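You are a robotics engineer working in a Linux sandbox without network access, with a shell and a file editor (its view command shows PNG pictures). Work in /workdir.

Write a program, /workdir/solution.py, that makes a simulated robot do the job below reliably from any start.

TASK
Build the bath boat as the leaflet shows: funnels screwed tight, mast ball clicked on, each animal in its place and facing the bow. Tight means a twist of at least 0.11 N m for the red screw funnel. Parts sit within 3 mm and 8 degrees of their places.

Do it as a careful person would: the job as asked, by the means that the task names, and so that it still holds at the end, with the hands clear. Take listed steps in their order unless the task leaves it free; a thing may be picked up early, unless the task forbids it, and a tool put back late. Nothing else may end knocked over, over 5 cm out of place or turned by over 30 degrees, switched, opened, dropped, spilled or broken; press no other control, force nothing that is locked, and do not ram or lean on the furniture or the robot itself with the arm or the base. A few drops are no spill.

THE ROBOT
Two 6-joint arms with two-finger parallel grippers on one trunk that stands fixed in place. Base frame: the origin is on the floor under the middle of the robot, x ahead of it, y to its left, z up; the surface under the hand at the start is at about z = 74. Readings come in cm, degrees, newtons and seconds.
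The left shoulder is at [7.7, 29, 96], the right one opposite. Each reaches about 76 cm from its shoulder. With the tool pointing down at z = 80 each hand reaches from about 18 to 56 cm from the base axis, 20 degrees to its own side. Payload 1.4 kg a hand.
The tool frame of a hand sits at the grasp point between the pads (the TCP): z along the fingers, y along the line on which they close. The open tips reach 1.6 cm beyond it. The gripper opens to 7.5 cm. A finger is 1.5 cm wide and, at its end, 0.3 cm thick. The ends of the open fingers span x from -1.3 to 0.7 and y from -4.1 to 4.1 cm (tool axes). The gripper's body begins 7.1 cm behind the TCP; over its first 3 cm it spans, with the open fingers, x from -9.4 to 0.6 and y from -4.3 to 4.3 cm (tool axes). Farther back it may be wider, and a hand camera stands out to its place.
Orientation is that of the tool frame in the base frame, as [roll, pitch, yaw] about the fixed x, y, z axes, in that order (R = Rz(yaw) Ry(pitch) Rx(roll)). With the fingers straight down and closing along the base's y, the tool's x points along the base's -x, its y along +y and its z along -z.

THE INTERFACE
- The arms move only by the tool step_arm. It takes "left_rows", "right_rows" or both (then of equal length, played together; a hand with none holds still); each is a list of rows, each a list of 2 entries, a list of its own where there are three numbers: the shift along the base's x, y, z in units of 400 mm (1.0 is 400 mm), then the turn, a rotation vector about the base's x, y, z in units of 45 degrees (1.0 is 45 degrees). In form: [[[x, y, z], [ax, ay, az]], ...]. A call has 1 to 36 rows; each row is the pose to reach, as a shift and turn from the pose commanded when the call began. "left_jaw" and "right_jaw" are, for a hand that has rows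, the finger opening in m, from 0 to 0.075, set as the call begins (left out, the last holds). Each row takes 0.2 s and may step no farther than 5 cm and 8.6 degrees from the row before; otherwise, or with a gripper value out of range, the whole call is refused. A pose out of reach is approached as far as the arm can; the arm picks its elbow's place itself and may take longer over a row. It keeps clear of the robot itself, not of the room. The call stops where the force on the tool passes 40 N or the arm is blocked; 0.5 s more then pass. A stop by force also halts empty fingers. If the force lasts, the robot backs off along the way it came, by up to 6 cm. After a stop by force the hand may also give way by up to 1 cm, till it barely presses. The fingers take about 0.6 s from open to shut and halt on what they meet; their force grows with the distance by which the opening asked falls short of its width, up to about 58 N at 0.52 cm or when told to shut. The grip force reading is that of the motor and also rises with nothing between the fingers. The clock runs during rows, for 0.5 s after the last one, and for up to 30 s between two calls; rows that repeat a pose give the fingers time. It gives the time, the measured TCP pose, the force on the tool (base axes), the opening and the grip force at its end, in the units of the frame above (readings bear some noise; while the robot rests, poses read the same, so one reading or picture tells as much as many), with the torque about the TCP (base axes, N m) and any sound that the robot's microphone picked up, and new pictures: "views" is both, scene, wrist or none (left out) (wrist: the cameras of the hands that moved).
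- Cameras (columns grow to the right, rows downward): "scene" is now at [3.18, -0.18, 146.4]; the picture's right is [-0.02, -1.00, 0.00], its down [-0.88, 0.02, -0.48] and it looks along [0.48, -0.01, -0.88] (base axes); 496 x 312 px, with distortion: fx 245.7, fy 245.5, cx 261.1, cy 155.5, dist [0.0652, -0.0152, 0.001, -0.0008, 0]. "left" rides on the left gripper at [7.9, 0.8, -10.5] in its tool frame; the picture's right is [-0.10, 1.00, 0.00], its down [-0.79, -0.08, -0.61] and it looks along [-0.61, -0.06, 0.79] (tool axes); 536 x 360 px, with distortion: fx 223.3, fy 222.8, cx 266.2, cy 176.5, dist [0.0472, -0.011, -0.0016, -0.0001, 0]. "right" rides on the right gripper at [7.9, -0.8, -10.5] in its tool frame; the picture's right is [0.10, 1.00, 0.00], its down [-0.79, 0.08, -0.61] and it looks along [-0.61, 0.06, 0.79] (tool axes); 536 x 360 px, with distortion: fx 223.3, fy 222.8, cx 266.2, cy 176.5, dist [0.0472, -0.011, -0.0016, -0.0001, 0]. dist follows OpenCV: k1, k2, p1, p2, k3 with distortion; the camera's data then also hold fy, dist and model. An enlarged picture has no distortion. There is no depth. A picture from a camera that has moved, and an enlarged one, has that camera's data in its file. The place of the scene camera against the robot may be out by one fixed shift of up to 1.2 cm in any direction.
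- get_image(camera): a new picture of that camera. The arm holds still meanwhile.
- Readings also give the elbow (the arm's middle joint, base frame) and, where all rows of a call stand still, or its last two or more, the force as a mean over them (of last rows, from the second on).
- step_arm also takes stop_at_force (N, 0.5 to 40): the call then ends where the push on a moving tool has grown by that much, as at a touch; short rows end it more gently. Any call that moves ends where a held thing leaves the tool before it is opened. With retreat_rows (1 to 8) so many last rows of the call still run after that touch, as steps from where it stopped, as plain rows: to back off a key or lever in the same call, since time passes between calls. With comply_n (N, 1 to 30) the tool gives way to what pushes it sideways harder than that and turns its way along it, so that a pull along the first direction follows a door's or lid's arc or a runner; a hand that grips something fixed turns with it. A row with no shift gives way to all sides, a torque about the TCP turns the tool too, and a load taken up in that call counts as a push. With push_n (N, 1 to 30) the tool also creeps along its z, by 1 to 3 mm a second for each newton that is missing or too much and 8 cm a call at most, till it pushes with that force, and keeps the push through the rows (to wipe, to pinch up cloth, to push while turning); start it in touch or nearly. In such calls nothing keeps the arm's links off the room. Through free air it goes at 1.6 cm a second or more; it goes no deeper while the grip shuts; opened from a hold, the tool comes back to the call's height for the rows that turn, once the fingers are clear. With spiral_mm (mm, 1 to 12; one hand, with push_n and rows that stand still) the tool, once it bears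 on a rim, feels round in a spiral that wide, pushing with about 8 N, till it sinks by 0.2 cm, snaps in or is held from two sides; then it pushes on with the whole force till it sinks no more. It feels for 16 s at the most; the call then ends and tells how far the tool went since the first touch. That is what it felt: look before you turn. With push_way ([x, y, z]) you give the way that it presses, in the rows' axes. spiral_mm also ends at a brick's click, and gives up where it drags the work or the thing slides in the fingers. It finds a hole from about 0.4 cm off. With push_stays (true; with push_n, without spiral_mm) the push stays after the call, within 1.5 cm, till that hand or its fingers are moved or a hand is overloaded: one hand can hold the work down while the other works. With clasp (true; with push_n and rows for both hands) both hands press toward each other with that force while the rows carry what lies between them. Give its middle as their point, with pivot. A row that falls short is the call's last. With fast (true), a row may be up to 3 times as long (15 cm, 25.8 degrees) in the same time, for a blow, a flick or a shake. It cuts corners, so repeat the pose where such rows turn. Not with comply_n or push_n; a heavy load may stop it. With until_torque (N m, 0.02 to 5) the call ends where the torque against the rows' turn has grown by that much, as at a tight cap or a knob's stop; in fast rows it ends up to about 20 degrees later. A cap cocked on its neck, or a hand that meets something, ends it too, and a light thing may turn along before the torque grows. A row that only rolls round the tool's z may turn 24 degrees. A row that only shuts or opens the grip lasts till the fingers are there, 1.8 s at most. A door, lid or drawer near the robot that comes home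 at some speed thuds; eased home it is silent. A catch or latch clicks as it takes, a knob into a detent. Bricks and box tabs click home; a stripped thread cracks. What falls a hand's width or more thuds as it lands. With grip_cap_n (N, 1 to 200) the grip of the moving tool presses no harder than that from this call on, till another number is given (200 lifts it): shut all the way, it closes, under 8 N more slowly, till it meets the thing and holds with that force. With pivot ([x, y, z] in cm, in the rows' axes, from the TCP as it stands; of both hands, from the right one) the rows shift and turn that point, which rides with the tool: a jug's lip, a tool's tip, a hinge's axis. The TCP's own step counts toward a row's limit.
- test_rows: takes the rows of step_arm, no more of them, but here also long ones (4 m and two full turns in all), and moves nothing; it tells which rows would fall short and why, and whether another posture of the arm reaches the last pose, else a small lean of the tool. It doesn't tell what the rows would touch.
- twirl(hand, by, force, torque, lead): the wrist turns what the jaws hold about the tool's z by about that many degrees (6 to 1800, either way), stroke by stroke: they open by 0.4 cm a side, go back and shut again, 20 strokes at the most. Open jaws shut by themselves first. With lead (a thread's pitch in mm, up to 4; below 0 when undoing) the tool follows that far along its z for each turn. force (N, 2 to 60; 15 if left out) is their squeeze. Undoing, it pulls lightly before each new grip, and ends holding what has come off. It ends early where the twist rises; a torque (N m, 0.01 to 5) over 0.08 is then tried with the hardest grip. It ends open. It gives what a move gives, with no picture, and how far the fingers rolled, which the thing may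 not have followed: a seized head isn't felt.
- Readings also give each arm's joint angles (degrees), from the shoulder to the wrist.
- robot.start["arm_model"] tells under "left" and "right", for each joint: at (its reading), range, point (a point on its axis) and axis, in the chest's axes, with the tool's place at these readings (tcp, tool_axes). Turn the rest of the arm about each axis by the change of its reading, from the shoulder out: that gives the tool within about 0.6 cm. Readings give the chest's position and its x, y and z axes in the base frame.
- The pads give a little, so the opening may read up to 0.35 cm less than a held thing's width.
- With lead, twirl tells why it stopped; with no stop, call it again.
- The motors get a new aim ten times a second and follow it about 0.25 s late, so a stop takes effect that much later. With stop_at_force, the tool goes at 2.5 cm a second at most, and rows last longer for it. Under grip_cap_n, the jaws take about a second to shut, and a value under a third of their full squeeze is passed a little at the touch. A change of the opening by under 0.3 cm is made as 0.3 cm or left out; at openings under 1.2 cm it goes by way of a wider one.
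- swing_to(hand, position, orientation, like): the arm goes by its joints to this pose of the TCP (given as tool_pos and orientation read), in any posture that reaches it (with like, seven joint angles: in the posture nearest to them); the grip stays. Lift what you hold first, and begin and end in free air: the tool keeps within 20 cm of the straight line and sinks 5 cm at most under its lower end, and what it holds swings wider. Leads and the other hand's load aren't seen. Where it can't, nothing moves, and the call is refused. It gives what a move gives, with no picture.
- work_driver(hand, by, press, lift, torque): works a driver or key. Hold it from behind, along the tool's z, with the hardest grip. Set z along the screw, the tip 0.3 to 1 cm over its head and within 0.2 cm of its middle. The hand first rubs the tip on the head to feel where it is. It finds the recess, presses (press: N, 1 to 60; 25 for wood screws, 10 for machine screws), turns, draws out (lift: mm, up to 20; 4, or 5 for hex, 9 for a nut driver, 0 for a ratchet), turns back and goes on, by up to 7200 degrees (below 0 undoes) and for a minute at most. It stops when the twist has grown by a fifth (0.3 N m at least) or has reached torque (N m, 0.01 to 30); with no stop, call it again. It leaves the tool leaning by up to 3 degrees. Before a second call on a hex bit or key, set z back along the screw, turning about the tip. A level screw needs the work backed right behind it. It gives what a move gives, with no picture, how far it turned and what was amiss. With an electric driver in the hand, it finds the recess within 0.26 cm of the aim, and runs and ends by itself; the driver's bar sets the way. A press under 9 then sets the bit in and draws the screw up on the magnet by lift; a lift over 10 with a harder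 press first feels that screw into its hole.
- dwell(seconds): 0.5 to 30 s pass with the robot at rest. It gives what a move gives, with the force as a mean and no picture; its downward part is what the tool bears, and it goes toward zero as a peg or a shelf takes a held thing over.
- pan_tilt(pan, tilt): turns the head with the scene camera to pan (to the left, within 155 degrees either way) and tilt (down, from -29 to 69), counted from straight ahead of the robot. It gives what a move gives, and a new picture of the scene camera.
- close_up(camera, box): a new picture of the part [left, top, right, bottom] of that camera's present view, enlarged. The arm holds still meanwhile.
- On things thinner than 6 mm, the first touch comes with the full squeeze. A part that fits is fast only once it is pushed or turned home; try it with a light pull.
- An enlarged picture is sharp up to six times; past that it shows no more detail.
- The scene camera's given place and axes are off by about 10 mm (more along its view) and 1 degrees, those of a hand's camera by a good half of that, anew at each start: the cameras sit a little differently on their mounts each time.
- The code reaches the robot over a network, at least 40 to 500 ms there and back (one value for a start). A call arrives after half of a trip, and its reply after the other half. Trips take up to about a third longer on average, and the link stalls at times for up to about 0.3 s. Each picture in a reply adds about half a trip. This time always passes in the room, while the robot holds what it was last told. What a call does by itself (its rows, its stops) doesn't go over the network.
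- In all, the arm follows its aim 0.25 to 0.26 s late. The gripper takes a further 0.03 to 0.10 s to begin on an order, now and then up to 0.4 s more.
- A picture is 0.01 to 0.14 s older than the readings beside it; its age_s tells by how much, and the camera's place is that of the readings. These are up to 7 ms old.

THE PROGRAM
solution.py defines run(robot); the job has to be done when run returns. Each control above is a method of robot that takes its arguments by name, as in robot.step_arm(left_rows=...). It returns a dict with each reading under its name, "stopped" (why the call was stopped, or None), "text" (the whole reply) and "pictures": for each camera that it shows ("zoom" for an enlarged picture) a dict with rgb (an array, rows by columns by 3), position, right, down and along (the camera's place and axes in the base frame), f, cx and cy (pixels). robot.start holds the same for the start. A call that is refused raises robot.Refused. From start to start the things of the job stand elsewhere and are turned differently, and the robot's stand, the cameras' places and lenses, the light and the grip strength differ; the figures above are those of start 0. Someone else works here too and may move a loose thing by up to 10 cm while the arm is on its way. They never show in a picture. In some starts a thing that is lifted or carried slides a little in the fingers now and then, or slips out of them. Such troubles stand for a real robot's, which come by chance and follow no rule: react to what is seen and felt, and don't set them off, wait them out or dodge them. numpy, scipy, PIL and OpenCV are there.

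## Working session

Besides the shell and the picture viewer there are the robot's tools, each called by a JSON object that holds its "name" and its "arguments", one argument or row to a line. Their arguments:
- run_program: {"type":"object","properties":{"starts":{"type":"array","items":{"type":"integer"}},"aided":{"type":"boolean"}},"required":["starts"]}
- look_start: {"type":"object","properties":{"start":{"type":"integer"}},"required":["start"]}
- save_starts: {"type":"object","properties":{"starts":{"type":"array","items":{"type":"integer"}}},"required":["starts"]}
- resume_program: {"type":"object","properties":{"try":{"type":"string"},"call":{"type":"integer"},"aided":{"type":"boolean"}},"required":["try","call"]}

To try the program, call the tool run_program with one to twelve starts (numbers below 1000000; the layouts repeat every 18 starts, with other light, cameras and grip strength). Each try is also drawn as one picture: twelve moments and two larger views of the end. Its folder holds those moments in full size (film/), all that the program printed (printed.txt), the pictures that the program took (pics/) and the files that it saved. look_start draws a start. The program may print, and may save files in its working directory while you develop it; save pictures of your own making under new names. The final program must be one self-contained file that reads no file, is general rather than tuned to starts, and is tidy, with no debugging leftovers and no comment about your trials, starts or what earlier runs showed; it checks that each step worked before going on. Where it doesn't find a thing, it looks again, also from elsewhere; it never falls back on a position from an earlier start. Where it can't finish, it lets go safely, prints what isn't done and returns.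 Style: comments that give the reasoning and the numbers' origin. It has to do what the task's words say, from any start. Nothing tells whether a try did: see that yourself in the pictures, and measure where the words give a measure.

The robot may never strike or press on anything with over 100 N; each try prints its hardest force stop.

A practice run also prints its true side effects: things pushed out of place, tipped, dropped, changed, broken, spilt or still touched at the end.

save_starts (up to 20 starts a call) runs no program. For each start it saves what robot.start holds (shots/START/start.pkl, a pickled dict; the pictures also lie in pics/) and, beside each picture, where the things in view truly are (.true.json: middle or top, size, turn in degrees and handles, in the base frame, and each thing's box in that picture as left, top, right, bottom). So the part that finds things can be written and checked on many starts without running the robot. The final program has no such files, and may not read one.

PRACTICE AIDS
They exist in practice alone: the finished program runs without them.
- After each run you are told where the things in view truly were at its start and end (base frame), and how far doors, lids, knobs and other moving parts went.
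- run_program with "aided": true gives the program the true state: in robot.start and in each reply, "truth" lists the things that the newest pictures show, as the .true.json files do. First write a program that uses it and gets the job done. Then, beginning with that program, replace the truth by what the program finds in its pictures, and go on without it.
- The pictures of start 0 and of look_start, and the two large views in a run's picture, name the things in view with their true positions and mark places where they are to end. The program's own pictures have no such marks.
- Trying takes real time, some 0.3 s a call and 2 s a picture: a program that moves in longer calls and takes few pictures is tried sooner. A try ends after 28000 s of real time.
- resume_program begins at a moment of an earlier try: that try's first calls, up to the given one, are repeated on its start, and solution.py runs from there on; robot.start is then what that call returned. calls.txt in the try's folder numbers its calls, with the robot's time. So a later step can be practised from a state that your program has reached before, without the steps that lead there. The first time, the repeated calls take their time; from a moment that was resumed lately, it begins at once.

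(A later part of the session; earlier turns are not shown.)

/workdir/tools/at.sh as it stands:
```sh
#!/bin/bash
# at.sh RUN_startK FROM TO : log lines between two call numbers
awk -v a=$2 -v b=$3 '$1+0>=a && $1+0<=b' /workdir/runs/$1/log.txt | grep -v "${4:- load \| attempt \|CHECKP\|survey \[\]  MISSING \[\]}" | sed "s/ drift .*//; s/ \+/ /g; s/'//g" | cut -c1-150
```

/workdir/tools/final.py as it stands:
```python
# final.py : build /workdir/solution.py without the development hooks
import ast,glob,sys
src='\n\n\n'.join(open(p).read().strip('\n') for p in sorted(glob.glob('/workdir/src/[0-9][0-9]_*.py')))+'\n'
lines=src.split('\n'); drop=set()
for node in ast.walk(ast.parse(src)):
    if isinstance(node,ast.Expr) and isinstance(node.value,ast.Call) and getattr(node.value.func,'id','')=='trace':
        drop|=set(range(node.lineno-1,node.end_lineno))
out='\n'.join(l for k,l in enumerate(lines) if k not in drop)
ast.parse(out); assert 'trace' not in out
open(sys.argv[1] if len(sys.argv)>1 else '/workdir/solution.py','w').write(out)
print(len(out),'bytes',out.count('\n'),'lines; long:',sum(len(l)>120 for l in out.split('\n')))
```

```bash
cd /workdir && python tools/final.py && python tools/lint.py solution.py && md5sum solution.py && cp solution.py backup/solution_046.py && grep -n -i "trace\|debug\|open(\|pickle\|\.json\|truth\|TODO\|trial\|earlier\|practice\|start [0-9]" solution.py | head; grep -n "print(" solution.py; sed -n 1,45p solution.py; grep -h " tow " runs/045_start*/log.txt | cut -c1-200
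```

```text
169608 bytes 3247 lines; long: 0
attrs never read []
consts []
5d3aca081018845745cbe97704241c30  solution.py
1855:            truth = self.deck.local
1859:            arm.hand.local = truth @ inverse(results[0][1]) @ arm.hand.local
3032:                print(f'Looking and trying again, since {trouble}.')
3244:        print('The boat is built.')
3247:        print(f"Stopped: {reason}. Not done: {', '.join(builder.to_do()) or 'the last check'}.")
"""Builds the bath boat as its leaflet shows.

The parts fit each other to a millimetre, while the hands are read centimetres wrong and move
in jerks. So nothing is done by the readings alone:

- Every part has a mesh, whose edges are fitted to the pictures to tell where it is.
- The deck and the hull first serve as landmarks to calibrate both arms and all three cameras.
- For each part a planner picks the arm and the grip that suit both its place on the table
  and its seat. If none does, the part is put down on the way and taken anew.
- One hand brings the part while the other's camera watches from the side. The part is measured
  against its seat before it goes in, when it has entered, and after it has been let go.
- Whatever doesn't turn out as expected raises Trouble. The hands then back off, what is lost
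  is looked for, and the step is taken again.

Lengths are in cm, in the robot's base frame.
"""

import collections
import contextlib
import copy
import functools
import itertools
import math

import cv2
import numpy as np
from scipy.linalg import block_diag

cv2.setNumThreads(1)

TABLE = 74.0   # height of the table top in the base frame (cm)


# --------------------------------------------------------------------------
# Poses: 4 x 4 matrices in cm. Angles given as numbers are degrees.
# --------------------------------------------------------------------------

def rotation(vector):
    return cv2.Rodrigues(np.asarray(vector, float))[0]


def rotation_vector(R):
    v = 0.5 * np.array([R[2, 1] - R[1, 2], R[0, 2] - R[2, 0], R[1, 0] - R[0, 1]])
    sine, cosine = math.sqrt(v @ v), 0.5 * (R[0, 0] + R[1, 1] + R[2, 2] - 1)
    if cosine < -0.99:
1271 2059 tow roof left [35.69 -1.89 74.  ] y-101.2 l0.0 [34.33 -3.41 74.  ] y-90.0 l0.0 [35.57 -2.89 74.  ] y-89.7 l0.0
 833 1329 tow deck left [32.55 -0.9  74.  ] y-88.9 l0.0 [34.91 -2.22 74.  ] y-90.0 l0.0 [34.12 -1.74 74.  ] y-89.5 l0.0
```

```bash
cd /workdir && tools/at.sh 045_start262 1195 1310 | grep -v "come down\|share\|unmoved" | cut -c1-150 | head -90; sed -n 1848,1863p solution.py
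```

```text
1195 1932 observer left -4.12 [-25. 38. 53. 66. 55. 58.]
1201 1942 measure giraffe head [-0.04 -0.02 1.99] 0.39 0.59 [0.64, 0.77, 0.87, 0.00]
1206 1945 measure giraffe head [-0.08 0.08 1.72] 0.29 -0.13 [0.64, 0.78, 0.89, 0.00]
1207 1949 try giraffe head 0 [-0.01 -0.01 0.27] 0.14 0.16 entry 0.90 aside [0. 0.] [0. 0.]
1211 1949 measure giraffe head [ 0.02 -0.01 0.23] 0.21 1.14 [0.59, 0.89, 0.88, 0.00]
1212 1952 down giraffe head [-0.09 0.01 -0. ] 0.13 0.14
1218 1955 locate giraffe head [-0.03 0.02 6.02] y-1.0 l0.2 0.76 hull 0.00 [35.37 -1.96 74. ] y-100.0 l0.0
1218 1955 confirm giraffe head [-0.03 0.02 0.02] 0.23 -1.01 0.76
1219 1964 ===== 18 lion head
1223 1970 refind lion head 0.73 [0.01 0.04 0. ] [0. 0. 1.1] 0.00
1227 1979 grip lion head right 3.05 tilt 12.00 miss [0.01 0.01 0.02] width 3.45 3.35 [ 4. 44. 83. 66. -5. 103.]
1234 1994 observer left -3.37 [-4. -4. 98. 57. 39. 43.]
1240 2001 measure lion head [ 0.03 -0.01 1.81] 1.06 0.39 [0.58, 0.82, 0.80, 0.00]
1245 2006 measure lion head [-0.14 -0.04 1.64] 0.61 -0.57 [0.55, 0.75, 0.79, 0.00]
1246 2012 try lion head 0 [ 0.05 -0.01 0.21] 0.25 -0.19 entry 0.90 aside [0. 0.] [0. 0.]
1250 2012 measure lion head [-0.01 0. 0.16] 1.25 -0.91 [0.52, 0.71, 0.76, 0.00]
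1251 2014 down lion head [-0.02 0.06 -0.01] 0.49 0.15
1257 2018 locate lion head [ 0.02 -0. 3.82] y-0.5 l0.3 0.60 hull 0.00 [35.56 -1.89 74. ] y-100.8 l0.0
1257 2018 locate lion head [ 0.02 -0.01 3.83] y-0.5 l0.3 0.60 hull 0.38 [35.56 -1.9 74. ] y-101.1 l0.0
1257 2018 locate lion head [0.1 0.06 4.36] y-1.4 l3.8 0.38 hull 0.38 [35.57 -1.9 74. ] y-101.2 l0.0
1257 2018 confirm lion head [ 0.02 -0. 0.02] 0.27 -0.47 0.60
1258 2025 ===== 19 fox head
1265 2042 locate roof [-7.56 0.03 9.9 ] y0.1 l0.4 1.00 hull 0.87 [35.69 -1.89 74. ] y-101.2 l0.0
1265 2042 refind roof 1.00 [ 0.01 0.01 -0.01] [-0.5 -0.3 -0.1] 0.38
1269 2050 grip roof left 10.86 tilt 22.32 miss [-0.03 0.01 0.01] width 6.46 6.29 [-22. 33. 84. 67. 25. -86.]
1271 2059 tow roof left [35.69 -1.89 74. ] y-101.2 l0.0 [34.33 -3.41 74. ] y-90.0 l0.0 [35.57 -2.89 74. ] y-89.7 l0.0
1274 2065 find boat 0.49 [-1.64 0.02 0. ] [ -0. -0. -11.5]
1281 2073 refind fox head 0.79 [0.38 0.23 0. ] [ 0. -0. 0.6] 0.00
1285 2082 grip fox head right 5.50 tilt 10.00 miss [0.07 0.01 0.15] width 2.80 2.70 [ -8. 71. 29. 74. -3. -19.]
1291 2092 observer left -3.53 [-4. 37. 59. 72. 66. 74.]
1297 2101 measure fox head [ 0.13 -0.03 1.65] 1.10 -0.47 [0.59, 0.67, 0.66, 0.00]
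1302 2106 measure fox head [-0.07 0. 1.52] 0.37 -0.18 [0.51, 0.67, 0.70, 0.00]
1303 2111 try fox head 0 [-0.08 -0.01 0.3 ] 0.04 0.02 entry 0.90 aside [0. 0.] [0. 0.]
1307 2111 measure fox head [-0.04 0. 0.32] 0.68 0.29 [0.65, 0.77, 0.67, 0.12]
1308 2113 down fox head [-0.19 0.04 -0.02] 0.47 0.18
                best = support, mount.local
        arm.camera.local = best[1]

    def sight_landmarks(self, arm, first):
        """The deck's and the hull's poses in the hand's axes, with their doubts."""
        picture, scenery, landmarks = arm.eye.whole(), self.scenery(), [self.deck, self.hull]
        if first:
            truth = self.deck.local
            results = seek(picture, self.deck, scenery, 6, range(-12, 13, 3), 0.25)
            if not results:
                return []
            arm.hand.local = truth @ inverse(results[0][1]) @ arm.hand.local
            Fit({arm.hand: spread(1, 4)}, [([picture], landmarks[:1], scenery)], (2.6, 1.8, 1.1, 0.7))
        else:
            Fit({arm.hand: self.hand_doubt(arm, 4)}, [([picture], landmarks, scenery)], (1.6, 0.9))
        seen = []
```

```bash
cd /workdir && tools/at.sh 045_start265 815 860 | grep -v "come down\|share\|unmoved" | cut -c1-150 | head -40; grep -n "def awkwardness" -A22 src/60_planner.py; grep -n "def building_sites" -A22 src/60_planner.py
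```

```text
 815 1289 tighten -3 0.10 [ 0.2 0.4 -0.4 0.6 0.4 -0.4]
 816 1290 tighten -6 0.19 [ 0.1 0.2 -0.1 0.2 0.2 -0.6]
 817 1290 tighten -9 0.37 [ 0.4 -0. 0.2 -0. 0.4 -0.7]
 818 1292 tighten -12 0.35 [ 0.1 0.2 -0. 0.3 0.2 -1.4]
 822 1303 ===== 9 mast
 827 1312 locate deck [ 0. -0. 4.49] y-0.2 l0.6 0.86 hull 0.00 [32.55 -0.9 74. ] y-88.9 l0.0
 827 1312 refind deck 0.86 [ 0.02 0.02 -0.01] [ 0.5 0.2 -0.2] 0.56
 831 1320 grip deck left 0.36 tilt 12.32 miss [0.06 0. 0.05] width 0.45 0.45 [-60. 45. 68. 76. -7. 26.]
 833 1329 tow deck left [32.55 -0.9 74. ] y-88.9 l0.0 [34.91 -2.22 74. ] y-90.0 l0.0 [34.12 -1.74 74. ] y-89.5 l0.0
 837 1338 find boat 0.75 [ 0.16 -0.27 -0. ] [-0. 0. 0.4]
 845 1344 refind mast 0.94 [-0.44 -0.09 0. ] [-0. 0. -0.] 0.05
 849 1354 grip mast right 0.00 tilt 0.05 miss [-0.08 -0.14 0.03] width 1.00 0.90 [-8. 25. 97. 52. -1. -5.]
 855 1363 observer left -4.32 [-14. 32. 80. 36. 50. 51.]
80:def awkwardness(sites):
81-    """The boat is best built broadside on, with the stern to the left, and near enough for the hands
82-    to come down straight on the mast's top and on the far socket, yet not too near for the other one."""
83-    x, y = sites[..., 0, 3], sites[..., 1, 3]
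84-    return (0.3 * np.abs(x - 34.5) + 0.6 * np.maximum(33.5 - x, 0) + 0.12 * np.abs(y + 3)
85-            + 2 * np.abs(np.arctan2(sites[..., 0, 0], -sites[..., 1, 0])))
86-
87-
88-class Planner(Bench):
89-    def __init__(self, robot):
90-        super().__init__(robot)
91-        for kind in self.kinds.values():
92-            drop_bad_grips(kind)
93-
94-    def free_arms(self):
95-        return [arm for arm in self.arms if arm.held is None]
96-
97-    def holder(self, part):
98-        return next((arm for arm in self.arms if arm.held is part), None)
99-
100-    def obstacles(self, arm, part):
101-        """The other arm counts only while it holds something else; otherwise it can make way."""
102-        return self.columns(arm, [part], self.other(arm).held not in (None, part))
228:    def building_sites(self):
229-        """Poses for the hull where the deck lay at first, or close by; the best one first."""
230-        x, y = self.first_seen[0][:2, 3]
231-        poses, room = self.free_places(self.hull, x + np.arange(-6, 12), y + np.arange(-12, 13, 1.5),
232-                                       (-102, -96, -90, -84, -78), [self.deck] * (not self.hull.done))
233-        return poses[np.argsort(awkwardness(poses) + 0.35 * np.maximum(3.5 - room, 0) ** 2)]
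234-
235-    def seat(self, part):
236-        hull, deck = self.hull, self.deck
237-        placed = {other.name: other for other in self.parts if other.done}
238-        second = part.name in placed
239-        animal, _, piece = part.name.partition(' ')
240-        if piece == 'body':
241-            return Seat(deck, upright(*SOCKETS[animal], DECK_TOP - SOCKET_DEPTH), SOCKET_DEPTH)
242-        if piece == 'head':
243-            body = placed[animal + ' body']
244-            return Seat(body, pose((0, 0, body.kind.height - PEG)), PEG)
245-        if part.name == 'mast':
246-            return Seat(deck, pose((MAST_X, 0, DECK_TOP - SOCKET_DEPTH)), SOCKET_DEPTH)
247-        if part.name in ('buoy', 'pennant', 'ball'):
248-            z = {'buoy': 1.6 + 1.2 * second, 'pennant': 8.5, 'ball': 11.55}[part.name]
249-            return Seat(placed['mast'], pose((0, 0, z)), 12.7 - z)
250-        if part.name == 'ballast':
```

```bash
cd /workdir && f=$(grep -l "truth = self.deck.local" src/[0-9]*.py) && sed -i 's/truth = self.deck.local/deck_pose = self.deck.local/; s/arm.hand.local = truth @/arm.hand.local = deck_pose @/' $f && python tools/final.py && python tools/lint.py solution.py && grep -c truth solution.py; diff solution.py backup/solution_046.py; cp solution.py backup/solution_046.py; rm -rf backup/src_046; cp -r src backup/src_046; md5sum solution.py; python -c "
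import importlib.util
s=importlib.util.spec_from_file_location('s','/workdir/solution.py'); m=importlib.util.module_from_spec(s); s.loader.exec_module(m); print(m.run)"
```

```text
169616 bytes 3247 lines; long: 0
attrs never read []
consts []
0
1855c1855
<             deck_pose = self.deck.local
---
>             truth = self.deck.local
1859c1859
<             arm.hand.local = deck_pose @ inverse(results[0][1]) @ arm.hand.local
---
>             arm.hand.local = truth @ inverse(results[0][1]) @ arm.hand.local
44887d299c18cdc2b645880aed4c23aa  solution.py
<function run at 0x7f72e0e942c0>
```

{"name": "run_program", "arguments": {
  "starts": [270,271,272,273,274,275,276,277,278,279,280,281]
}}

```text
start 270: the program ran to its end; ended at 2392 s after 1376 calls; force stops 0; side effects: none; picture: runs/046_start270/film.png
truly, at the start (base frame, cm): blue boat hull middle [51.8, -2.7, 80.1], turned -97.0 degrees; steel ballast bar middle [49.9, 30.5, 74.8], turned -75.0 degrees; red paddle wheel middle [24.3, 23.5, 76.1], turned 135.0 degrees; cream boat deck middle [28.9, -2.5, 75.4], turned 102.0 degrees; white boat cabin middle [48.1, 40.9, 76.0], turned 56.0 degrees; green cabin roof middle [36.1, 32.1, 74.5], turned -123.0 degrees; brown boat mast middle [43.3, -48.2, 80.3], turned -65.0 degrees; striped lifebuoy middle [33.2, -48.1, 74.6], turned 124.0 degrees; striped lifebuoy middle [39.0, -42.7, 74.6], turned 176.0 degrees; yellow pennant middle [49.4, -34.1, 75.5], turned -26.0 degrees; giraffe body middle [49.1, -25.3, 77.4], turned -117.0 degrees; giraffe head middle [23.9, -24.6, 75.8], turned -31.0 degrees; lion body middle [33.7, -29.8, 76.3], turned -132.0 degrees; lion head middle [22.2, -31.6, 75.8], turned -106.0 degrees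; fox body middle [45.3, -41.5, 76.3], turned -164.0 degrees; fox head middle [66.9, -38.8, 75.7], turned 4.0 degrees
truly, at the end (base frame, cm): blue boat hull middle [34.2, 0.1, 80.1], turned -102.0 degrees; red paddle wheel middle [37.0, 14.3, 77.3], turned -102.0 degrees; cream boat deck middle [33.7, -2.1, 79.9], turned -102.0 degrees; white boat cabin middle [35.3, 5.2, 81.9], turned -102.0 degrees; green cabin roof middle [35.3, 5.2, 84.4], turned 78.0 degrees; brown boat mast middle [32.6, -6.7, 85.2], turned -1.0 degrees; striped lifebuoy middle [32.7, -6.7, 81.1], turned 112.0 degrees; striped lifebuoy middle [32.8, -6.8, 82.3], turned 104.0 degrees; yellow pennant middle [33.0, -5.4, 88.9], turned -105.0 degrees; giraffe body middle [31.7, -11.6, 82.3], turned 168.0 degrees; giraffe head middle [31.6, -12.0, 86.7], turned -102.0 degrees; lion body middle [30.9, -1.6, 81.2], turned 78.0 degrees; lion head middle [30.9, -1.7, 84.5], turned -102.0 degrees; fox body middle [36.3, -2.8, 81.2], turned -102.0 degrees; fox head middle [36.2, -3.3, 84.4], turned -103.0 degrees; red screw funnel middle [35.8, 7.9, 86.7], turned 41.0 degrees
Looking and trying again, since the funnel isn't where it was.
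Looking and trying again, since the pennant doesn't point aft.
The boat is built.

start 271: the program ran to its end; ended at 2767 s after 1391 calls; force stops 0; side effects: none; picture: runs/046_start271/film.png
truly, at the start (base frame, cm): blue boat hull middle [64.5, -5.6, 80.1], turned 11.0 degrees; steel ballast bar middle [60.0, 19.1, 74.8], turned 126.0 degrees; red paddle wheel middle [49.1, 41.6, 76.1], turned 153.0 degrees; cream boat deck middle [35.4, -7.0, 75.4], turned -91.0 degrees; white boat cabin middle [37.1, 18.9, 76.0], turned -28.0 degrees; green cabin roof middle [50.2, 23.2, 74.5], turned -130.0 degrees; brown boat mast middle [32.4, -33.8, 80.3], turned -82.0 degrees; striped lifebuoy middle [36.1, -44.2, 74.6], turned 106.0 degrees; striped lifebuoy middle [74.3, -38.6, 74.6], turned 105.0 degrees; yellow pennant middle [51.4, -24.5, 75.5], turned 179.0 degrees; giraffe body middle [54.4, -32.5, 77.4], turned -3.0 degrees; giraffe head middle [47.2, -49.6, 75.8], turned -119.0 degrees; lion body middle [71.9, -22.8, 76.3], turned -42.0 degrees; lion head middle [44.1, -39.5, 75.8], turned -35.0 degrees; fox body middle [44.5, -25.1, 76.3], turned -58.0 degrees; fox head middle [51.6, 11.4, 75.7], turned 6.0 degrees
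truly, at the end (base frame, cm): blue boat hull middle [35.0, -1.5, 80.1], turned -92.0 degrees; red paddle wheel middle [35.4, 13.1, 77.3], turned 88.0 degrees; cream boat deck middle [34.8, -3.6, 79.9], turned -93.0 degrees; white boat cabin middle [35.2, 3.7, 81.9], turned -91.0 degrees; green cabin roof middle [35.2, 3.8, 84.4], turned 88.0 degrees; brown boat mast middle [34.5, -8.4, 85.2], turned -40.0 degrees; striped lifebuoy middle [34.5, -8.2, 82.3], turned 103.0 degrees; yellow pennant middle [34.6, -7.1, 88.9], turned -93.0 degrees; giraffe body middle [34.4, -13.4, 82.3], turned 88.0 degrees; giraffe head middle [34.4, -13.7, 86.7], turned -92.0 degrees; lion body middle [32.0, -3.6, 81.2], turned 178.0 degrees; lion head middle [32.0, -3.8, 84.5], turned -92.0 degrees; fox body middle [37.7, -3.9, 81.2], turned -93.0 degrees; fox head middle [37.6, -4.4, 84.4], turned -92.0 degrees; red screw funnel middle [35.0, 1.1, 86.7], turned -67.0 degrees; red screw funnel middle [35.2, 6.5, 86.7], turned -12.0 degrees
Looking and trying again, since something has been moved.
Looking and trying again, since something has been moved.
Looking and trying again, since the boat has been moved.
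The boat is built.

start 272: the program ran to its end; ended at 812 s after 485 calls; force stops 0; side effects: none; picture: runs/046_start272/film.png
truly, at the start (base frame, cm): blue boat hull middle [51.8, -6.9, 80.1], turned -94.0 degrees; steel ballast bar middle [27.6, 24.1, 74.8], turned -97.0 degrees; red paddle wheel middle [54.2, 29.1, 76.1], turned -40.0 degrees; cream boat deck middle [35.4, -5.9, 75.4], turned -82.0 degrees; white boat cabin middle [33.8, 32.5, 76.0], turned -16.0 degrees; green cabin roof middle [37.1, 21.5, 74.5], turned 35.0 degrees; brown boat mast middle [39.4, -37.2, 80.3], turned -83.0 degrees; striped lifebuoy middle [38.8, -43.4, 74.6], turned 113.0 degrees; striped lifebuoy middle [66.0, -27.5, 74.6], turned -107.0 degrees; yellow pennant middle [37.1, -31.1, 75.5], turned -140.0 degrees; giraffe body middle [45.5, -45.0, 77.4], turned -128.0 degrees; giraffe head middle [48.1, -57.9, 75.8], turned 165.0 degrees; lion body middle [48.4, -28.3, 76.3], turned 144.0 degrees; lion head middle [68.5, -35.1, 75.8], turned 3.0 degrees; fox body middle [51.2, -34.5, 76.3], turned 91.0 degrees; fox head middle [28.6, -41.1, 75.7], turned 52.0 degrees
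truly, at the end (base frame, cm): blue boat hull middle [35.2, -2.0, 80.1], turned -89.0 degrees; red paddle wheel middle [35.1, 12.6, 77.3], turned -89.0 degrees; cream boat deck middle [35.3, -4.2, 79.9], turned -89.0 degrees; white boat cabin middle [35.2, 3.2, 81.9], turned -89.0 degrees; green cabin roof middle [37.5, 18.4, 74.5], turned -8.0 degrees; brown boat mast middle [39.4, -37.2, 80.3], turned -83.0 degrees; striped lifebuoy middle [38.8, -43.4, 74.6], turned 113.0 degrees; striped lifebuoy middle [66.0, -27.5, 74.6], turned -107.0 degrees; yellow pennant middle [37.1, -31.1, 75.5], turned -140.0 degrees; giraffe body middle [45.5, -45.0, 77.4], turned -128.0 degrees; giraffe head middle [48.1, -57.9, 75.8], turned 165.0 degrees; lion body middle [48.4, -28.3, 76.3], turned 144.0 degrees; lion head middle [68.5, -35.1, 75.8], turned 3.0 degrees; fox body middle [51.2, -34.5, 76.3], turned 91.0 degrees; fox head middle [28.6, -41.1, 75.7], turned 52.0 degrees; red screw funnel middle [45.6, 14.1, 75.8], turned 12.0 degrees
Looking and trying again, since the left arm stopped short (stopped in row 5 (left hand): the held thing left the tool; the commanded pose is now the measured one).
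Looking and trying again, since the left arm stopped short (stopped in row 10 (left hand): the held thing left the tool; the commanded pose is now the measured one).
Looking and trying again, since the roof is out of reach.
Looking and trying again, since the roof is out of reach.
Looking and trying again, since the roof is out of reach.
Looking and trying again, since the roof is out of reach.
Looking and trying again, since the roof is out of reach.
Looking and trying again, since the roof is out of reach.
Looking and trying again, since the roof is out of reach.
Stopped: the roof is out of reach. Not done: roof, funnel, funnel, mast, buoy, buoy, pennant, ball, giraffe body, lion body, fox body, giraffe head, lion head, fox head.

start 273: the program ran to its end; ended at 2367 s after 1389 calls; force stops 0; side effects: none; picture: runs/046_start273/film.png
truly, at the start (base frame, cm): blue boat hull middle [60.9, -5.7, 80.1], turned -82.0 degrees; steel ballast bar middle [65.2, 35.8, 74.8], turned 32.0 degrees; red paddle wheel middle [64.0, 25.9, 76.1], turned -119.0 degrees; cream boat deck middle [43.2, -6.0, 75.4], turned -83.0 degrees; white boat cabin middle [54.8, 41.0, 76.0], turned -131.0 degrees; green cabin roof middle [52.1, 20.6, 74.5], turned 102.0 degrees; brown boat mast middle [51.6, -41.7, 80.3], turned -116.0 degrees; striped lifebuoy middle [47.1, -24.8, 74.6], turned -173.0 degrees; striped lifebuoy middle [71.0, -46.4, 74.6], turned -52.0 degrees; yellow pennant middle [39.1, -43.1, 75.5], turned 54.0 degrees; giraffe body middle [54.0, -36.4, 77.4], turned -10.0 degrees; giraffe head middle [73.5, -33.0, 75.8], turned 20.0 degrees; lion body middle [63.3, -31.3, 76.3], turned -92.0 degrees; lion head middle [55.0, -30.3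, 75.8], turned -4.0 degrees; fox body middle [40.6, -29.8, 76.3], turned -96.0 degrees; fox head middle [49.3, -30.0, 75.7], turned 175.0 degrees
truly, at the end (base frame, cm): blue boat hull middle [40.0, -0.2, 80.1], turned -99.0 degrees; red paddle wheel middle [42.0, 14.1, 77.3], turned 81.0 degrees; cream boat deck middle [39.6, -2.5, 79.9], turned -99.0 degrees; white boat cabin middle [40.8, 4.9, 81.9], turned 81.0 degrees; green cabin roof middle [40.8, 4.9, 84.4], turned 81.0 degrees; brown boat mast middle [38.8, -7.2, 85.2], turned -80.0 degrees; striped lifebuoy middle [38.9, -7.2, 81.1], turned 75.0 degrees; striped lifebuoy middle [38.9, -7.3, 82.3], turned 55.0 degrees; yellow pennant middle [39.0, -5.8, 88.9], turned -100.0 degrees; giraffe body middle [38.1, -12.0, 82.3], turned 171.0 degrees; giraffe head middle [38.0, -12.4, 86.7], turned -99.0 degrees; lion body middle [36.8, -2.1, 81.2], turned -99.0 degrees; lion head middle [36.7, -2.3, 84.5], turned -99.0 degrees; fox body middle [42.3, -3.0, 81.2], turned -98.0 degrees; fox head middle [42.3, -3.5, 84.4], turned -99.0 degrees; red screw funnel middle [41.2, 7.6, 86.7], turned 173.0 degrees
Looking and trying again, since something has been moved.
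The boat is built.

start 274: the program ran to its end; ended at 2742 s after 1455 calls; force stops 0; side effects: none; picture: runs/046_start274/film.png
truly, at the start (base frame, cm): blue boat hull middle [64.1, 3.7, 80.1], turned -180.0 degrees; steel ballast bar middle [68.1, 32.7, 74.8], turned 60.0 degrees; red paddle wheel middle [33.9, 26.0, 76.1], turned -10.0 degrees; cream boat deck middle [38.8, 5.0, 75.4], turned -90.0 degrees; white boat cabin middle [60.1, 24.2, 76.0], turned -25.0 degrees; green cabin roof middle [49.4, 39.8, 74.5], turned -65.0 degrees; brown boat mast middle [37.2, -20.9, 80.3], turned -104.0 degrees; striped lifebuoy middle [35.7, -35.4, 74.6], turned -80.0 degrees; striped lifebuoy middle [52.6, -31.2, 74.6], turned -163.0 degrees; yellow pennant middle [61.3, -40.1, 75.5], turned 52.0 degrees; giraffe body middle [49.8, -10.4, 77.4], turned -150.0 degrees; giraffe head middle [44.0, -22.4, 75.8], turned -167.0 degrees; lion body middle [50.2, -43.5, 76.3], turned -132.0 degrees; lion head middle [45.4, -15.8, 75.8], turned -169.0 degrees; fox body middle [62.4, -9.2, 76.3], turned -78.0 degrees; fox head middle [61.4, -16.6, 75.7], turned -100.0 degrees
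truly, at the end (base frame, cm): blue boat hull middle [37.0, -0.7, 80.1], turned -100.0 degrees; red paddle wheel middle [39.9, 13.6, 77.3], turned -101.0 degrees; cream boat deck middle [36.7, -3.0, 79.9], turned -100.0 degrees; white boat cabin middle [38.0, 4.4, 81.9], turned -100.0 degrees; green cabin roof middle [38.0, 4.4, 84.4], turned -100.0 degrees; brown boat mast middle [35.8, -7.6, 85.2], turned -83.0 degrees; striped lifebuoy middle [35.8, -7.5, 81.1], turned -103.0 degrees; striped lifebuoy middle [36.0, -7.6, 82.3], turned 81.0 degrees; yellow pennant middle [36.2, -6.3, 88.9], turned -102.0 degrees; giraffe body middle [34.9, -12.5, 82.3], turned 170.0 degrees; giraffe head middle [34.8, -12.9, 86.7], turned -100.0 degrees; lion body middle [33.9, -2.6, 81.2], turned 80.0 degrees; lion head middle [33.8, -2.7, 84.5], turned -101.0 degrees; fox body middle [39.4, -3.5, 81.2], turned -101.0 degrees; fox head middle [39.3, -4.0, 84.4], turned -100.0 degrees; red screw funnel middle [38.5, 7.1, 86.7], turned 125.0 degrees
Looking and trying again, since the wheel isn't where it was.
Looking and trying again, since the left arm stopped short (stopped in row 6 (left hand): the held thing left the tool; the commanded pose is now the measured one).
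Looking and trying again, since the left arm stopped short (stopped in row 9 (left hand): the held thing left the tool; the commanded pose is now the measured one).
Looking and trying again, since the pennant doesn't point aft.
The boat is built.

start 275: the program ran to its end; ended at 2398 s after 1495 calls; force stops 0; side effects: none; picture: runs/046_start275/film.png
truly, at the start (base frame, cm): blue boat hull middle [52.9, 5.1, 80.1], turned -91.0 degrees; steel ballast bar middle [35.3, 24.9, 74.8], turned 69.0 degrees; red paddle wheel middle [36.4, 34.7, 76.1], turned -117.0 degrees; cream boat deck middle [38.0, 5.0, 75.4], turned -87.0 degrees; white boat cabin middle [64.3, 19.5, 76.0], turned 102.0 degrees; green cabin roof middle [57.2, 32.1, 74.5], turned 80.0 degrees; brown boat mast middle [32.5, -23.5, 80.3], turned -77.0 degrees; striped lifebuoy middle [59.0, -29.3, 74.6], turned -159.0 degrees; striped lifebuoy middle [56.8, -18.2, 74.6], turned 106.0 degrees; yellow pennant middle [39.6, -36.6, 75.5], turned 158.0 degrees; giraffe body middle [66.6, 2.9, 77.4], turned 78.0 degrees; giraffe head middle [63.8, -19.8, 75.8], turned -74.0 degrees; lion body middle [48.5, -31.5, 76.3], turned -162.0 degrees; lion head middle [70.1, -3.8, 75.8], turned 159.0 degrees; fox body middle [37.5, -12.9, 76.3], turned -115.0 degrees; fox head middle [39.2, -18.8, 75.7], turned 162.0 degrees
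truly, at the end (base frame, cm): blue boat hull middle [35.7, 6.5, 80.1], turned -99.0 degrees; red paddle wheel middle [38.0, 20.9, 77.3], turned 81.0 degrees; cream boat deck middle [35.3, 4.3, 79.9], turned -99.0 degrees; white boat cabin middle [36.5, 11.7, 81.9], turned 81.0 degrees; green cabin roof middle [36.5, 11.7, 84.4], turned 81.0 degrees; brown boat mast middle [34.6, -0.3, 85.2], turned -41.0 degrees; striped lifebuoy middle [34.7, -0.4, 82.3], turned -130.0 degrees; striped lifebuoy middle [34.7, -0.4, 81.1], turned 142.0 degrees; yellow pennant middle [34.8, 1.0, 88.9], turned -99.0 degrees; giraffe body middle [33.8, -5.3, 82.3], turned 82.0 degrees; giraffe head middle [33.7, -5.6, 86.7], turned -98.0 degrees; lion body middle [32.4, 4.6, 81.2], turned 81.0 degrees; lion head middle [32.4, 4.5, 84.5], turned -98.0 degrees; fox body middle [38.0, 3.8, 81.2], turned -99.0 degrees; fox head middle [37.9, 3.3, 84.4], turned -99.0 degrees; red screw funnel middle [36.9, 14.3, 86.7], turned -94.0 degrees
Looking and trying again, since the deck isn't where it was.
Looking and trying again, since the left arm stopped short (stopped in row 7 (left hand): the held thing left the tool; the commanded pose is now the measured one).
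Looking and trying again, since the cabin isn't in the fingers.
The boat is built.

start 276: the program ran to its end; ended at 2613 s after 1414 calls; force stops 0; side effects: none; picture: runs/046_start276/film.png
truly, at the start (base frame, cm): blue boat hull middle [68.9, -3.7, 80.1], turned 5.0 degrees; steel ballast bar middle [45.8, 17.7, 74.8], turned 117.0 degrees; red paddle wheel middle [34.8, 21.2, 76.1], turned -168.0 degrees; cream boat deck middle [37.6, -1.2, 75.4], turned -87.0 degrees; white boat cabin middle [49.4, 32.9, 76.0], turned 6.0 degrees; green cabin roof middle [61.6, 25.9, 74.5], turned 60.0 degrees; brown boat mast middle [54.8, -41.4, 80.3], turned -116.0 degrees; striped lifebuoy middle [68.4, -39.7, 74.6], turned 166.0 degrees; striped lifebuoy middle [43.0, -26.0, 74.6], turned 90.0 degrees; yellow pennant middle [43.8, -33.3, 75.5], turned 24.0 degrees; giraffe body middle [50.0, -52.6, 77.4], turned -162.0 degrees; giraffe head middle [36.3, -28.2, 75.8], turned 119.0 degrees; lion body middle [56.4, -27.6, 76.3], turned 6.0 degrees; lion head middle [56.9, -48.6, 75.8], turned -34.0 degrees; fox body middle [76.3, -27.2, 76.3], turned -169.0 degrees; fox head middle [67.7, -23.6, 75.7], turned -79.0 degrees
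truly, at the end (base frame, cm): blue boat hull middle [35.5, -2.1, 80.1], turned -96.0 degrees; red paddle wheel middle [37.2, 12.3, 77.3], turned 84.0 degrees; cream boat deck middle [35.2, -4.3, 79.9], turned -96.0 degrees; white boat cabin middle [36.1, 3.2, 81.9], turned -96.0 degrees; green cabin roof middle [36.1, 3.1, 84.4], turned -97.0 degrees; brown boat mast middle [34.6, -8.9, 85.2], turned -64.0 degrees; striped lifebuoy middle [34.8, -9.0, 82.3], turned -173.0 degrees; striped lifebuoy middle [34.5, -9.0, 81.1], turned 41.0 degrees; yellow pennant middle [34.8, -7.6, 88.9], turned -97.0 degrees; giraffe body middle [34.2, -13.9, 82.3], turned -96.0 degrees; giraffe head middle [34.1, -14.4, 86.7], turned -96.0 degrees; lion body middle [32.5, -4.1, 81.2], turned -97.0 degrees; lion head middle [32.5, -4.2, 84.5], turned -96.0 degrees; fox body middle [38.0, -4.7, 81.2], turned 174.0 degrees; fox head middle [38.0, -5.2, 84.4], turned -97.0 degrees; red screw funnel middle [35.8, 0.4, 86.7], turned 145.0 degrees
The boat is built.

start 277: the program ran to its end; ended at 2829 s after 1503 calls; force stops 0; side effects: none; picture: runs/046_start277/film.png
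truly, at the start (base frame, cm): blue boat hull middle [54.1, 4.8, 80.1], turned -90.0 degrees; steel ballast bar middle [38.0, 29.5, 74.8], turned -2.0 degrees; red paddle wheel middle [33.1, 39.3, 76.1], turned -7.0 degrees; cream boat deck middle [37.3, 5.0, 75.4], turned -90.0 degrees; white boat cabin middle [52.7, 30.1, 76.0], turned 138.0 degrees; green cabin roof middle [56.2, 56.1, 74.5], turned 72.0 degrees; brown boat mast middle [47.2, -28.7, 80.3], turned -119.0 degrees; striped lifebuoy middle [40.4, -18.1, 74.6], turned 140.0 degrees; striped lifebuoy middle [71.3, 4.6, 74.6], turned 93.0 degrees; yellow pennant middle [71.0, -14.1, 75.5], turned 78.0 degrees; giraffe body middle [46.8, -20.7, 77.4], turned 146.0 degrees; giraffe head middle [68.7, -35.6, 75.8], turned 81.0 degrees; lion body middle [40.5, -26.7, 76.3], turned -21.0 degrees; lion head middle [57.0, -24.8, 75.8], turned -137.0 degrees; fox body middle [50.3, -34.6, 76.3], turned -19.0 degrees; fox head middle [31.6, -26.4, 75.7], turned -147.0 degrees
truly, at the end (base frame, cm): blue boat hull middle [34.4, 0.1, 80.1], turned -92.0 degrees; red paddle wheel middle [34.9, 14.7, 77.3], turned -92.0 degrees; cream boat deck middle [34.3, -2.1, 79.9], turned -92.0 degrees; white boat cabin middle [34.6, 5.3, 81.9], turned 88.0 degrees; green cabin roof middle [34.6, 5.3, 84.4], turned -93.0 degrees; brown boat mast middle [34.1, -6.9, 85.2], turned -79.0 degrees; striped lifebuoy middle [34.1, -7.0, 81.1], turned 174.0 degrees; striped lifebuoy middle [34.0, -7.0, 82.3], turned 75.0 degrees; yellow pennant middle [34.1, -5.6, 88.9], turned -92.0 degrees; giraffe body middle [34.0, -11.9, 82.3], turned 88.0 degrees; giraffe head middle [34.0, -12.3, 86.7], turned -91.0 degrees; lion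 body middle [31.6, -2.2, 81.2], turned 178.0 degrees; lion head middle [31.5, -2.3, 84.5], turned -92.0 degrees; fox body middle [37.2, -2.3, 81.2], turned -92.0 degrees; fox head middle [37.2, -2.8, 84.4], turned -92.0 degrees; red screw funnel middle [34.6, 8.1, 86.7], turned -71.0 degrees
Looking and trying again, since the funnel isn't to be seen.
Looking and trying again, since something has been moved.
The boat is built.

start 278: the program ran to its end; ended at 2092 s after 1335 calls; force stops 0; side effects: none; picture: runs/046_start278/film.png
truly, at the start (base frame, cm): blue boat hull middle [64.3, 2.7, 80.1], turned -2.0 degrees; steel ballast bar middle [54.9, 38.0, 74.8], turned 69.0 degrees; red paddle wheel middle [27.6, 27.8, 76.1], turned 56.0 degrees; cream boat deck middle [32.5, 2.8, 75.4], turned -89.0 degrees; white boat cabin middle [38.8, 43.5, 76.0], turned 27.0 degrees; green cabin roof middle [52.9, 21.6, 74.5], turned -142.0 degrees; brown boat mast middle [37.1, -33.2, 80.3], turned -99.0 degrees; striped lifebuoy middle [32.8, -17.0, 74.6], turned -100.0 degrees; striped lifebuoy middle [31.0, -25.2, 74.6], turned 163.0 degrees; yellow pennant middle [47.4, -30.4, 75.5], turned 130.0 degrees; giraffe body middle [56.1, -8.3, 77.4], turned -39.0 degrees; giraffe head middle [45.0, -18.0, 75.8], turned -173.0 degrees; lion body middle [62.6, -37.0, 76.3], turned 119.0 degrees; lion head middle [55.3, -33.8, 75.8], turned 11.0 degrees; fox body middle [53.3, -15.6, 76.3], turned 30.0 degrees; fox head middle [38.2, -43.1, 75.7], turned -171.0 degrees
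truly, at the end (base frame, cm): blue boat hull middle [33.9, 2.2, 80.1], turned -93.0 degrees; red paddle wheel middle [34.6, 16.8, 77.3], turned -93.0 degrees; cream boat deck middle [33.8, -0.1, 79.9], turned -93.0 degrees; white boat cabin middle [34.3, 7.4, 81.9], turned -93.0 degrees; green cabin roof middle [34.2, 7.4, 84.4], turned 87.0 degrees; brown boat mast middle [33.6, -4.8, 85.2], turned -56.0 degrees; striped lifebuoy middle [33.6, -4.7, 82.3], turned -75.0 degrees; striped lifebuoy middle [33.6, -4.8, 81.1], turned 92.0 degrees; yellow pennant middle [33.6, -3.5, 88.9], turned -93.0 degrees; giraffe body middle [33.3, -9.8, 82.3], turned 177.0 degrees; giraffe head middle [33.2, -10.2, 86.7], turned -93.0 degrees; lion body middle [31.1, 0.0, 81.2], turned -3.0 degrees; lion head middle [31.1, -0.2, 84.5], turned -91.0 degrees; fox body middle [36.6, -0.4, 81.2], turned 87.0 degrees; fox head middle [36.6, -0.9, 84.4], turned -92.0 degrees; red screw funnel middle [34.1, 4.8, 86.7], turned -180.0 degrees
Looking and trying again, since the ballast is out of reach.
Looking and trying again, since the ballast is out of reach.
Looking and trying again, since the cabin isn't where it was.
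The boat is built.

start 279: the program ran to its end; ended at 2403 s after 1462 calls; force stops 0; side effects: none; picture: runs/046_start279/film.png
truly, at the start (base frame, cm): blue boat hull middle [53.8, -16.2, 80.1], turned -90.0 degrees; steel ballast bar middle [34.9, 6.5, 74.8], turned -162.0 degrees; red paddle wheel middle [49.4, 8.1, 76.1], turned 105.0 degrees; cream boat deck middle [37.0, -14.8, 75.4], turned -88.0 degrees; white boat cabin middle [45.6, 25.2, 76.0], turned -104.0 degrees; green cabin roof middle [36.3, 18.3, 74.5], turned 97.0 degrees; brown boat mast middle [42.2, -52.1, 80.3], turned -76.0 degrees; striped lifebuoy middle [60.2, -61.1, 74.6], turned -62.0 degrees; striped lifebuoy middle [47.8, -43.6, 74.6], turned -2.0 degrees; yellow pennant middle [59.0, -39.7, 75.5], turned 80.0 degrees; giraffe body middle [40.9, -35.2, 77.4], turned -103.0 degrees; giraffe head middle [67.7, -9.1, 75.8], turned 48.0 degrees; lion body middle [47.8, -51.2, 76.3], turned 176.0 degrees; lion head middle [66.3, -24.5, 75.8], turned 80.0 degrees; fox body middle [45.1, -60.0, 76.3], turned 24.0 degrees; fox head middle [55.0, -45.7, 75.7], turned 9.0 degrees
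truly, at the end (base frame, cm): blue boat hull middle [34.8, -13.5, 80.1], turned -91.0 degrees; red paddle wheel middle [34.8, 1.0, 77.3], turned 89.0 degrees; cream boat deck middle [34.8, -15.7, 79.9], turned -90.0 degrees; white boat cabin middle [34.9, -8.3, 81.9], turned 89.0 degrees; green cabin roof middle [34.9, -8.3, 84.4], turned 89.0 degrees; brown boat mast middle [34.7, -20.6, 85.2], turned -26.0 degrees; striped lifebuoy middle [34.6, -20.5, 82.3], turned -153.0 degrees; striped lifebuoy middle [34.6, -20.6, 81.1], turned -108.0 degrees; yellow pennant middle [34.7, -19.3, 88.9], turned -91.0 degrees; giraffe body middle [34.7, -25.5, 82.3], turned -90.0 degrees; giraffe head middle [34.7, -25.9, 86.7], turned -90.0 degrees; lion body middle [32.0, -15.9, 81.2], turned -90.0 degrees; lion head middle [32.0, -16.0, 84.5], turned -90.0 degrees; fox body middle [37.5, -15.8, 81.2], turned 180.0 degrees; fox head middle [37.5, -16.3, 84.4], turned -90.0 degrees; red screw funnel middle [34.9, -5.6, 86.7], turned -150.0 degrees
The boat is built.

start 280: the program ran to its end; ended at 2518 s after 1410 calls; force stops 0; side effects: none; picture: runs/046_start280/film.png
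truly, at the start (base frame, cm): blue boat hull middle [64.3, -9.7, 80.1], turned 21.0 degrees; steel ballast bar middle [59.3, 29.6, 74.8], turned -169.0 degrees; red paddle wheel middle [41.4, 30.6, 76.1], turned 85.0 degrees; cream boat deck middle [32.9, -0.5, 75.4], turned -85.0 degrees; white boat cabin middle [48.5, 7.7, 76.0], turned -159.0 degrees; green cabin roof middle [51.3, 19.4, 74.5], turned -1.0 degrees; brown boat mast middle [41.7, -45.7, 80.3], turned -127.0 degrees; striped lifebuoy middle [34.7, -21.9, 74.6], turned 31.0 degrees; striped lifebuoy middle [34.7, -43.6, 74.6], turned -17.0 degrees; yellow pennant middle [67.3, -36.6, 75.5], turned 90.0 degrees; giraffe body middle [41.1, -27.1, 77.4], turned 123.0 degrees; giraffe head middle [26.1, -25.1, 75.8], turned 17.0 degrees; lion body middle [56.0, -30.8, 76.3], turned 77.0 degrees; lion head middle [41.3, -21.3, 75.8], turned 66.0 degrees; fox body middle [48.8, -27.6, 76.3], turned -75.0 degrees; fox head middle [55.5, -38.0, 75.7], turned -138.0 degrees
truly, at the end (base frame, cm): blue boat hull middle [33.9, 0.9, 80.1], turned -97.0 degrees; red paddle wheel middle [35.5, 15.3, 77.3], turned -97.0 degrees; cream boat deck middle [33.6, -1.3, 79.9], turned -97.0 degrees; white boat cabin middle [34.5, 6.0, 81.9], turned 82.0 degrees; green cabin roof middle [34.5, 6.1, 84.4], turned -97.0 degrees; brown boat mast middle [32.9, -6.1, 85.2], turned -70.0 degrees; striped lifebuoy middle [33.0, -6.1, 82.3], turned 69.0 degrees; striped lifebuoy middle [32.8, -6.0, 81.1], turned -37.0 degrees; yellow pennant middle [33.1, -4.8, 88.9], turned -97.0 degrees; giraffe body middle [32.3, -11.0, 82.3], turned 83.0 degrees; giraffe head middle [32.3, -11.4, 86.7], turned -97.0 degrees; lion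 body middle [30.8, -1.1, 81.2], turned -7.0 degrees; lion head middle [30.8, -1.3, 84.5], turned -97.0 degrees; fox body middle [36.4, -1.8, 81.2], turned 173.0 degrees; fox head middle [36.4, -2.3, 84.4], turned -97.0 degrees; red screw funnel middle [34.8, 8.8, 86.7], turned 96.0 degrees
Looking and trying again, since the right arm stopped short (stopped in row 11 (right hand): the held thing left the tool; the commanded pose is now the measured one).
Looking and trying again, since something has been moved.
Looking and trying again, since the funnel isn't where it was.
Looking and trying again, since the fingers don't get round the buoy.
Looking and trying again, since the lion body has shifted too far in the fingers.
The boat is built.

start 281: the program ran to its end; ended at 2258 s after 1442 calls; force stops 0; side effects: none; picture: runs/046_start281/film.png
truly, at the start (base frame, cm): blue boat hull middle [66.9, -10.2, 80.1], turned -21.0 degrees; steel ballast bar middle [56.1, 7.7, 74.8], turned 67.0 degrees; red paddle wheel middle [33.9, 24.3, 76.1], turned 51.0 degrees; cream boat deck middle [41.4, -7.2, 75.4], turned -91.0 degrees; white boat cabin middle [52.4, 34.9, 76.0], turned -166.0 degrees; green cabin roof middle [47.4, 16.3, 74.5], turned -20.0 degrees; brown boat mast middle [51.0, -48.0, 80.3], turned -129.0 degrees; striped lifebuoy middle [40.9, -25.9, 74.6], turned -2.0 degrees; striped lifebuoy middle [40.4, -33.2, 74.6], turned -24.0 degrees; yellow pennant middle [62.6, -45.8, 75.5], turned -37.0 degrees; giraffe body middle [57.9, -33.0, 77.4], turned -88.0 degrees; giraffe head middle [35.7, -51.1, 75.8], turned -49.0 degrees; lion body middle [37.4, -42.2, 76.3], turned -79.0 degrees; lion head middle [71.3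, -26.7, 75.8], turned 98.0 degrees; fox body middle [50.8, -31.9, 76.3], turned -145.0 degrees; fox head middle [67.2, -33.6, 75.7], turned -57.0 degrees
truly, at the end (base frame, cm): blue boat hull middle [35.5, -10.6, 80.1], turned -91.0 degrees; red paddle wheel middle [35.7, 3.9, 77.3], turned -91.0 degrees; cream boat deck middle [35.5, -12.9, 79.9], turned -90.0 degrees; white boat cabin middle [35.6, -5.4, 81.9], turned 89.0 degrees; green cabin roof middle [35.6, -5.4, 84.4], turned -91.0 degrees; brown boat mast middle [35.5, -17.7, 85.2], turned -27.0 degrees; striped lifebuoy middle [35.4, -17.6, 82.3], turned -18.0 degrees; striped lifebuoy middle [35.4, -17.7, 81.1], turned -52.0 degrees; yellow pennant middle [35.5, -16.3, 88.9], turned -89.0 degrees; giraffe body middle [35.4, -22.5, 82.3], turned 0.0 degrees; giraffe head middle [35.4, -22.9, 86.7], turned -90.0 degrees; lion body middle [32.7, -13.0, 81.2], turned -90.0 degrees; lion head middle [32.8, -13.1, 84.5], turned -91.0 degrees; fox body middle [38.3, -13.0, 81.2], turned -90.0 degrees; fox head middle [38.4, -13.5, 84.4], turned -91.0 degrees; red screw funnel middle [35.6, -2.6, 86.7], turned 38.0 degrees
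Looking and trying again, since the ballast isn't where it was.
Looking and trying again, since the lion head isn't in the fingers.
The boat is built.
```

```bash
cd /workdir && ls runs/046_start272 && tail -130 runs/046_start272/calls.txt | cut -c1-150 | awk 'NR%1==0' | grep -v "get_image\|close_up" | head -80; ls runs/046_start272/pics | tail -8
```

```text
calls.txt
film
film.png
pics
printed.txt
solution.py
358 595.6 s step_arm
361 604.5 s step_arm
362 607.6 s step_arm
363 609.2 s step_arm
364 611.7 s step_arm
366 614.9 s step_arm
367 616.7 s step_arm
368 619.2 s step_arm
369 621.3 s step_arm
370 623.6 s step_arm
374 630.9 s step_arm
375 633.5 s step_arm
376 642.2 s step_arm
377 644.7 s step_arm
382 650.3 s step_arm
387 655.5 s step_arm
392 662.5 s step_arm
393 664.2 s step_arm
394 666.8 s step_arm
399 676.7 s step_arm
401 685.3 s step_arm
402 687.0 s step_arm
403 689.4 s step_arm
405 692.6 s step_arm
406 694.1 s step_arm
407 696.5 s step_arm
408 698.6 s step_arm
409 700.7 s step_arm
413 705.7 s step_arm
414 707.4 s step_arm
415 709.6 s step_arm
416 713.3 s step_arm
431 726.2 s step_arm
432 728.7 s step_arm
436 734.4 s step_arm
441 741.6 s step_arm
442 744.1 s step_arm
446 750.3 s step_arm
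451 756.7 s step_arm
452 759.2 s step_arm
456 764.5 s step_arm
461 771.2 s step_arm
462 773.7 s step_arm
466 779.2 s step_arm
471 787.8 s step_arm
472 790.3 s step_arm
475 797.3 s step_arm
480 803.7 s step_arm
481 806.2 s step_arm
485 811.5 s step_arm
530_zoom.json
530_zoom.png
533_zoom.json
533_zoom.png
534_zoom.json
534_zoom.png
535_zoom.json
535_zoom.png
```

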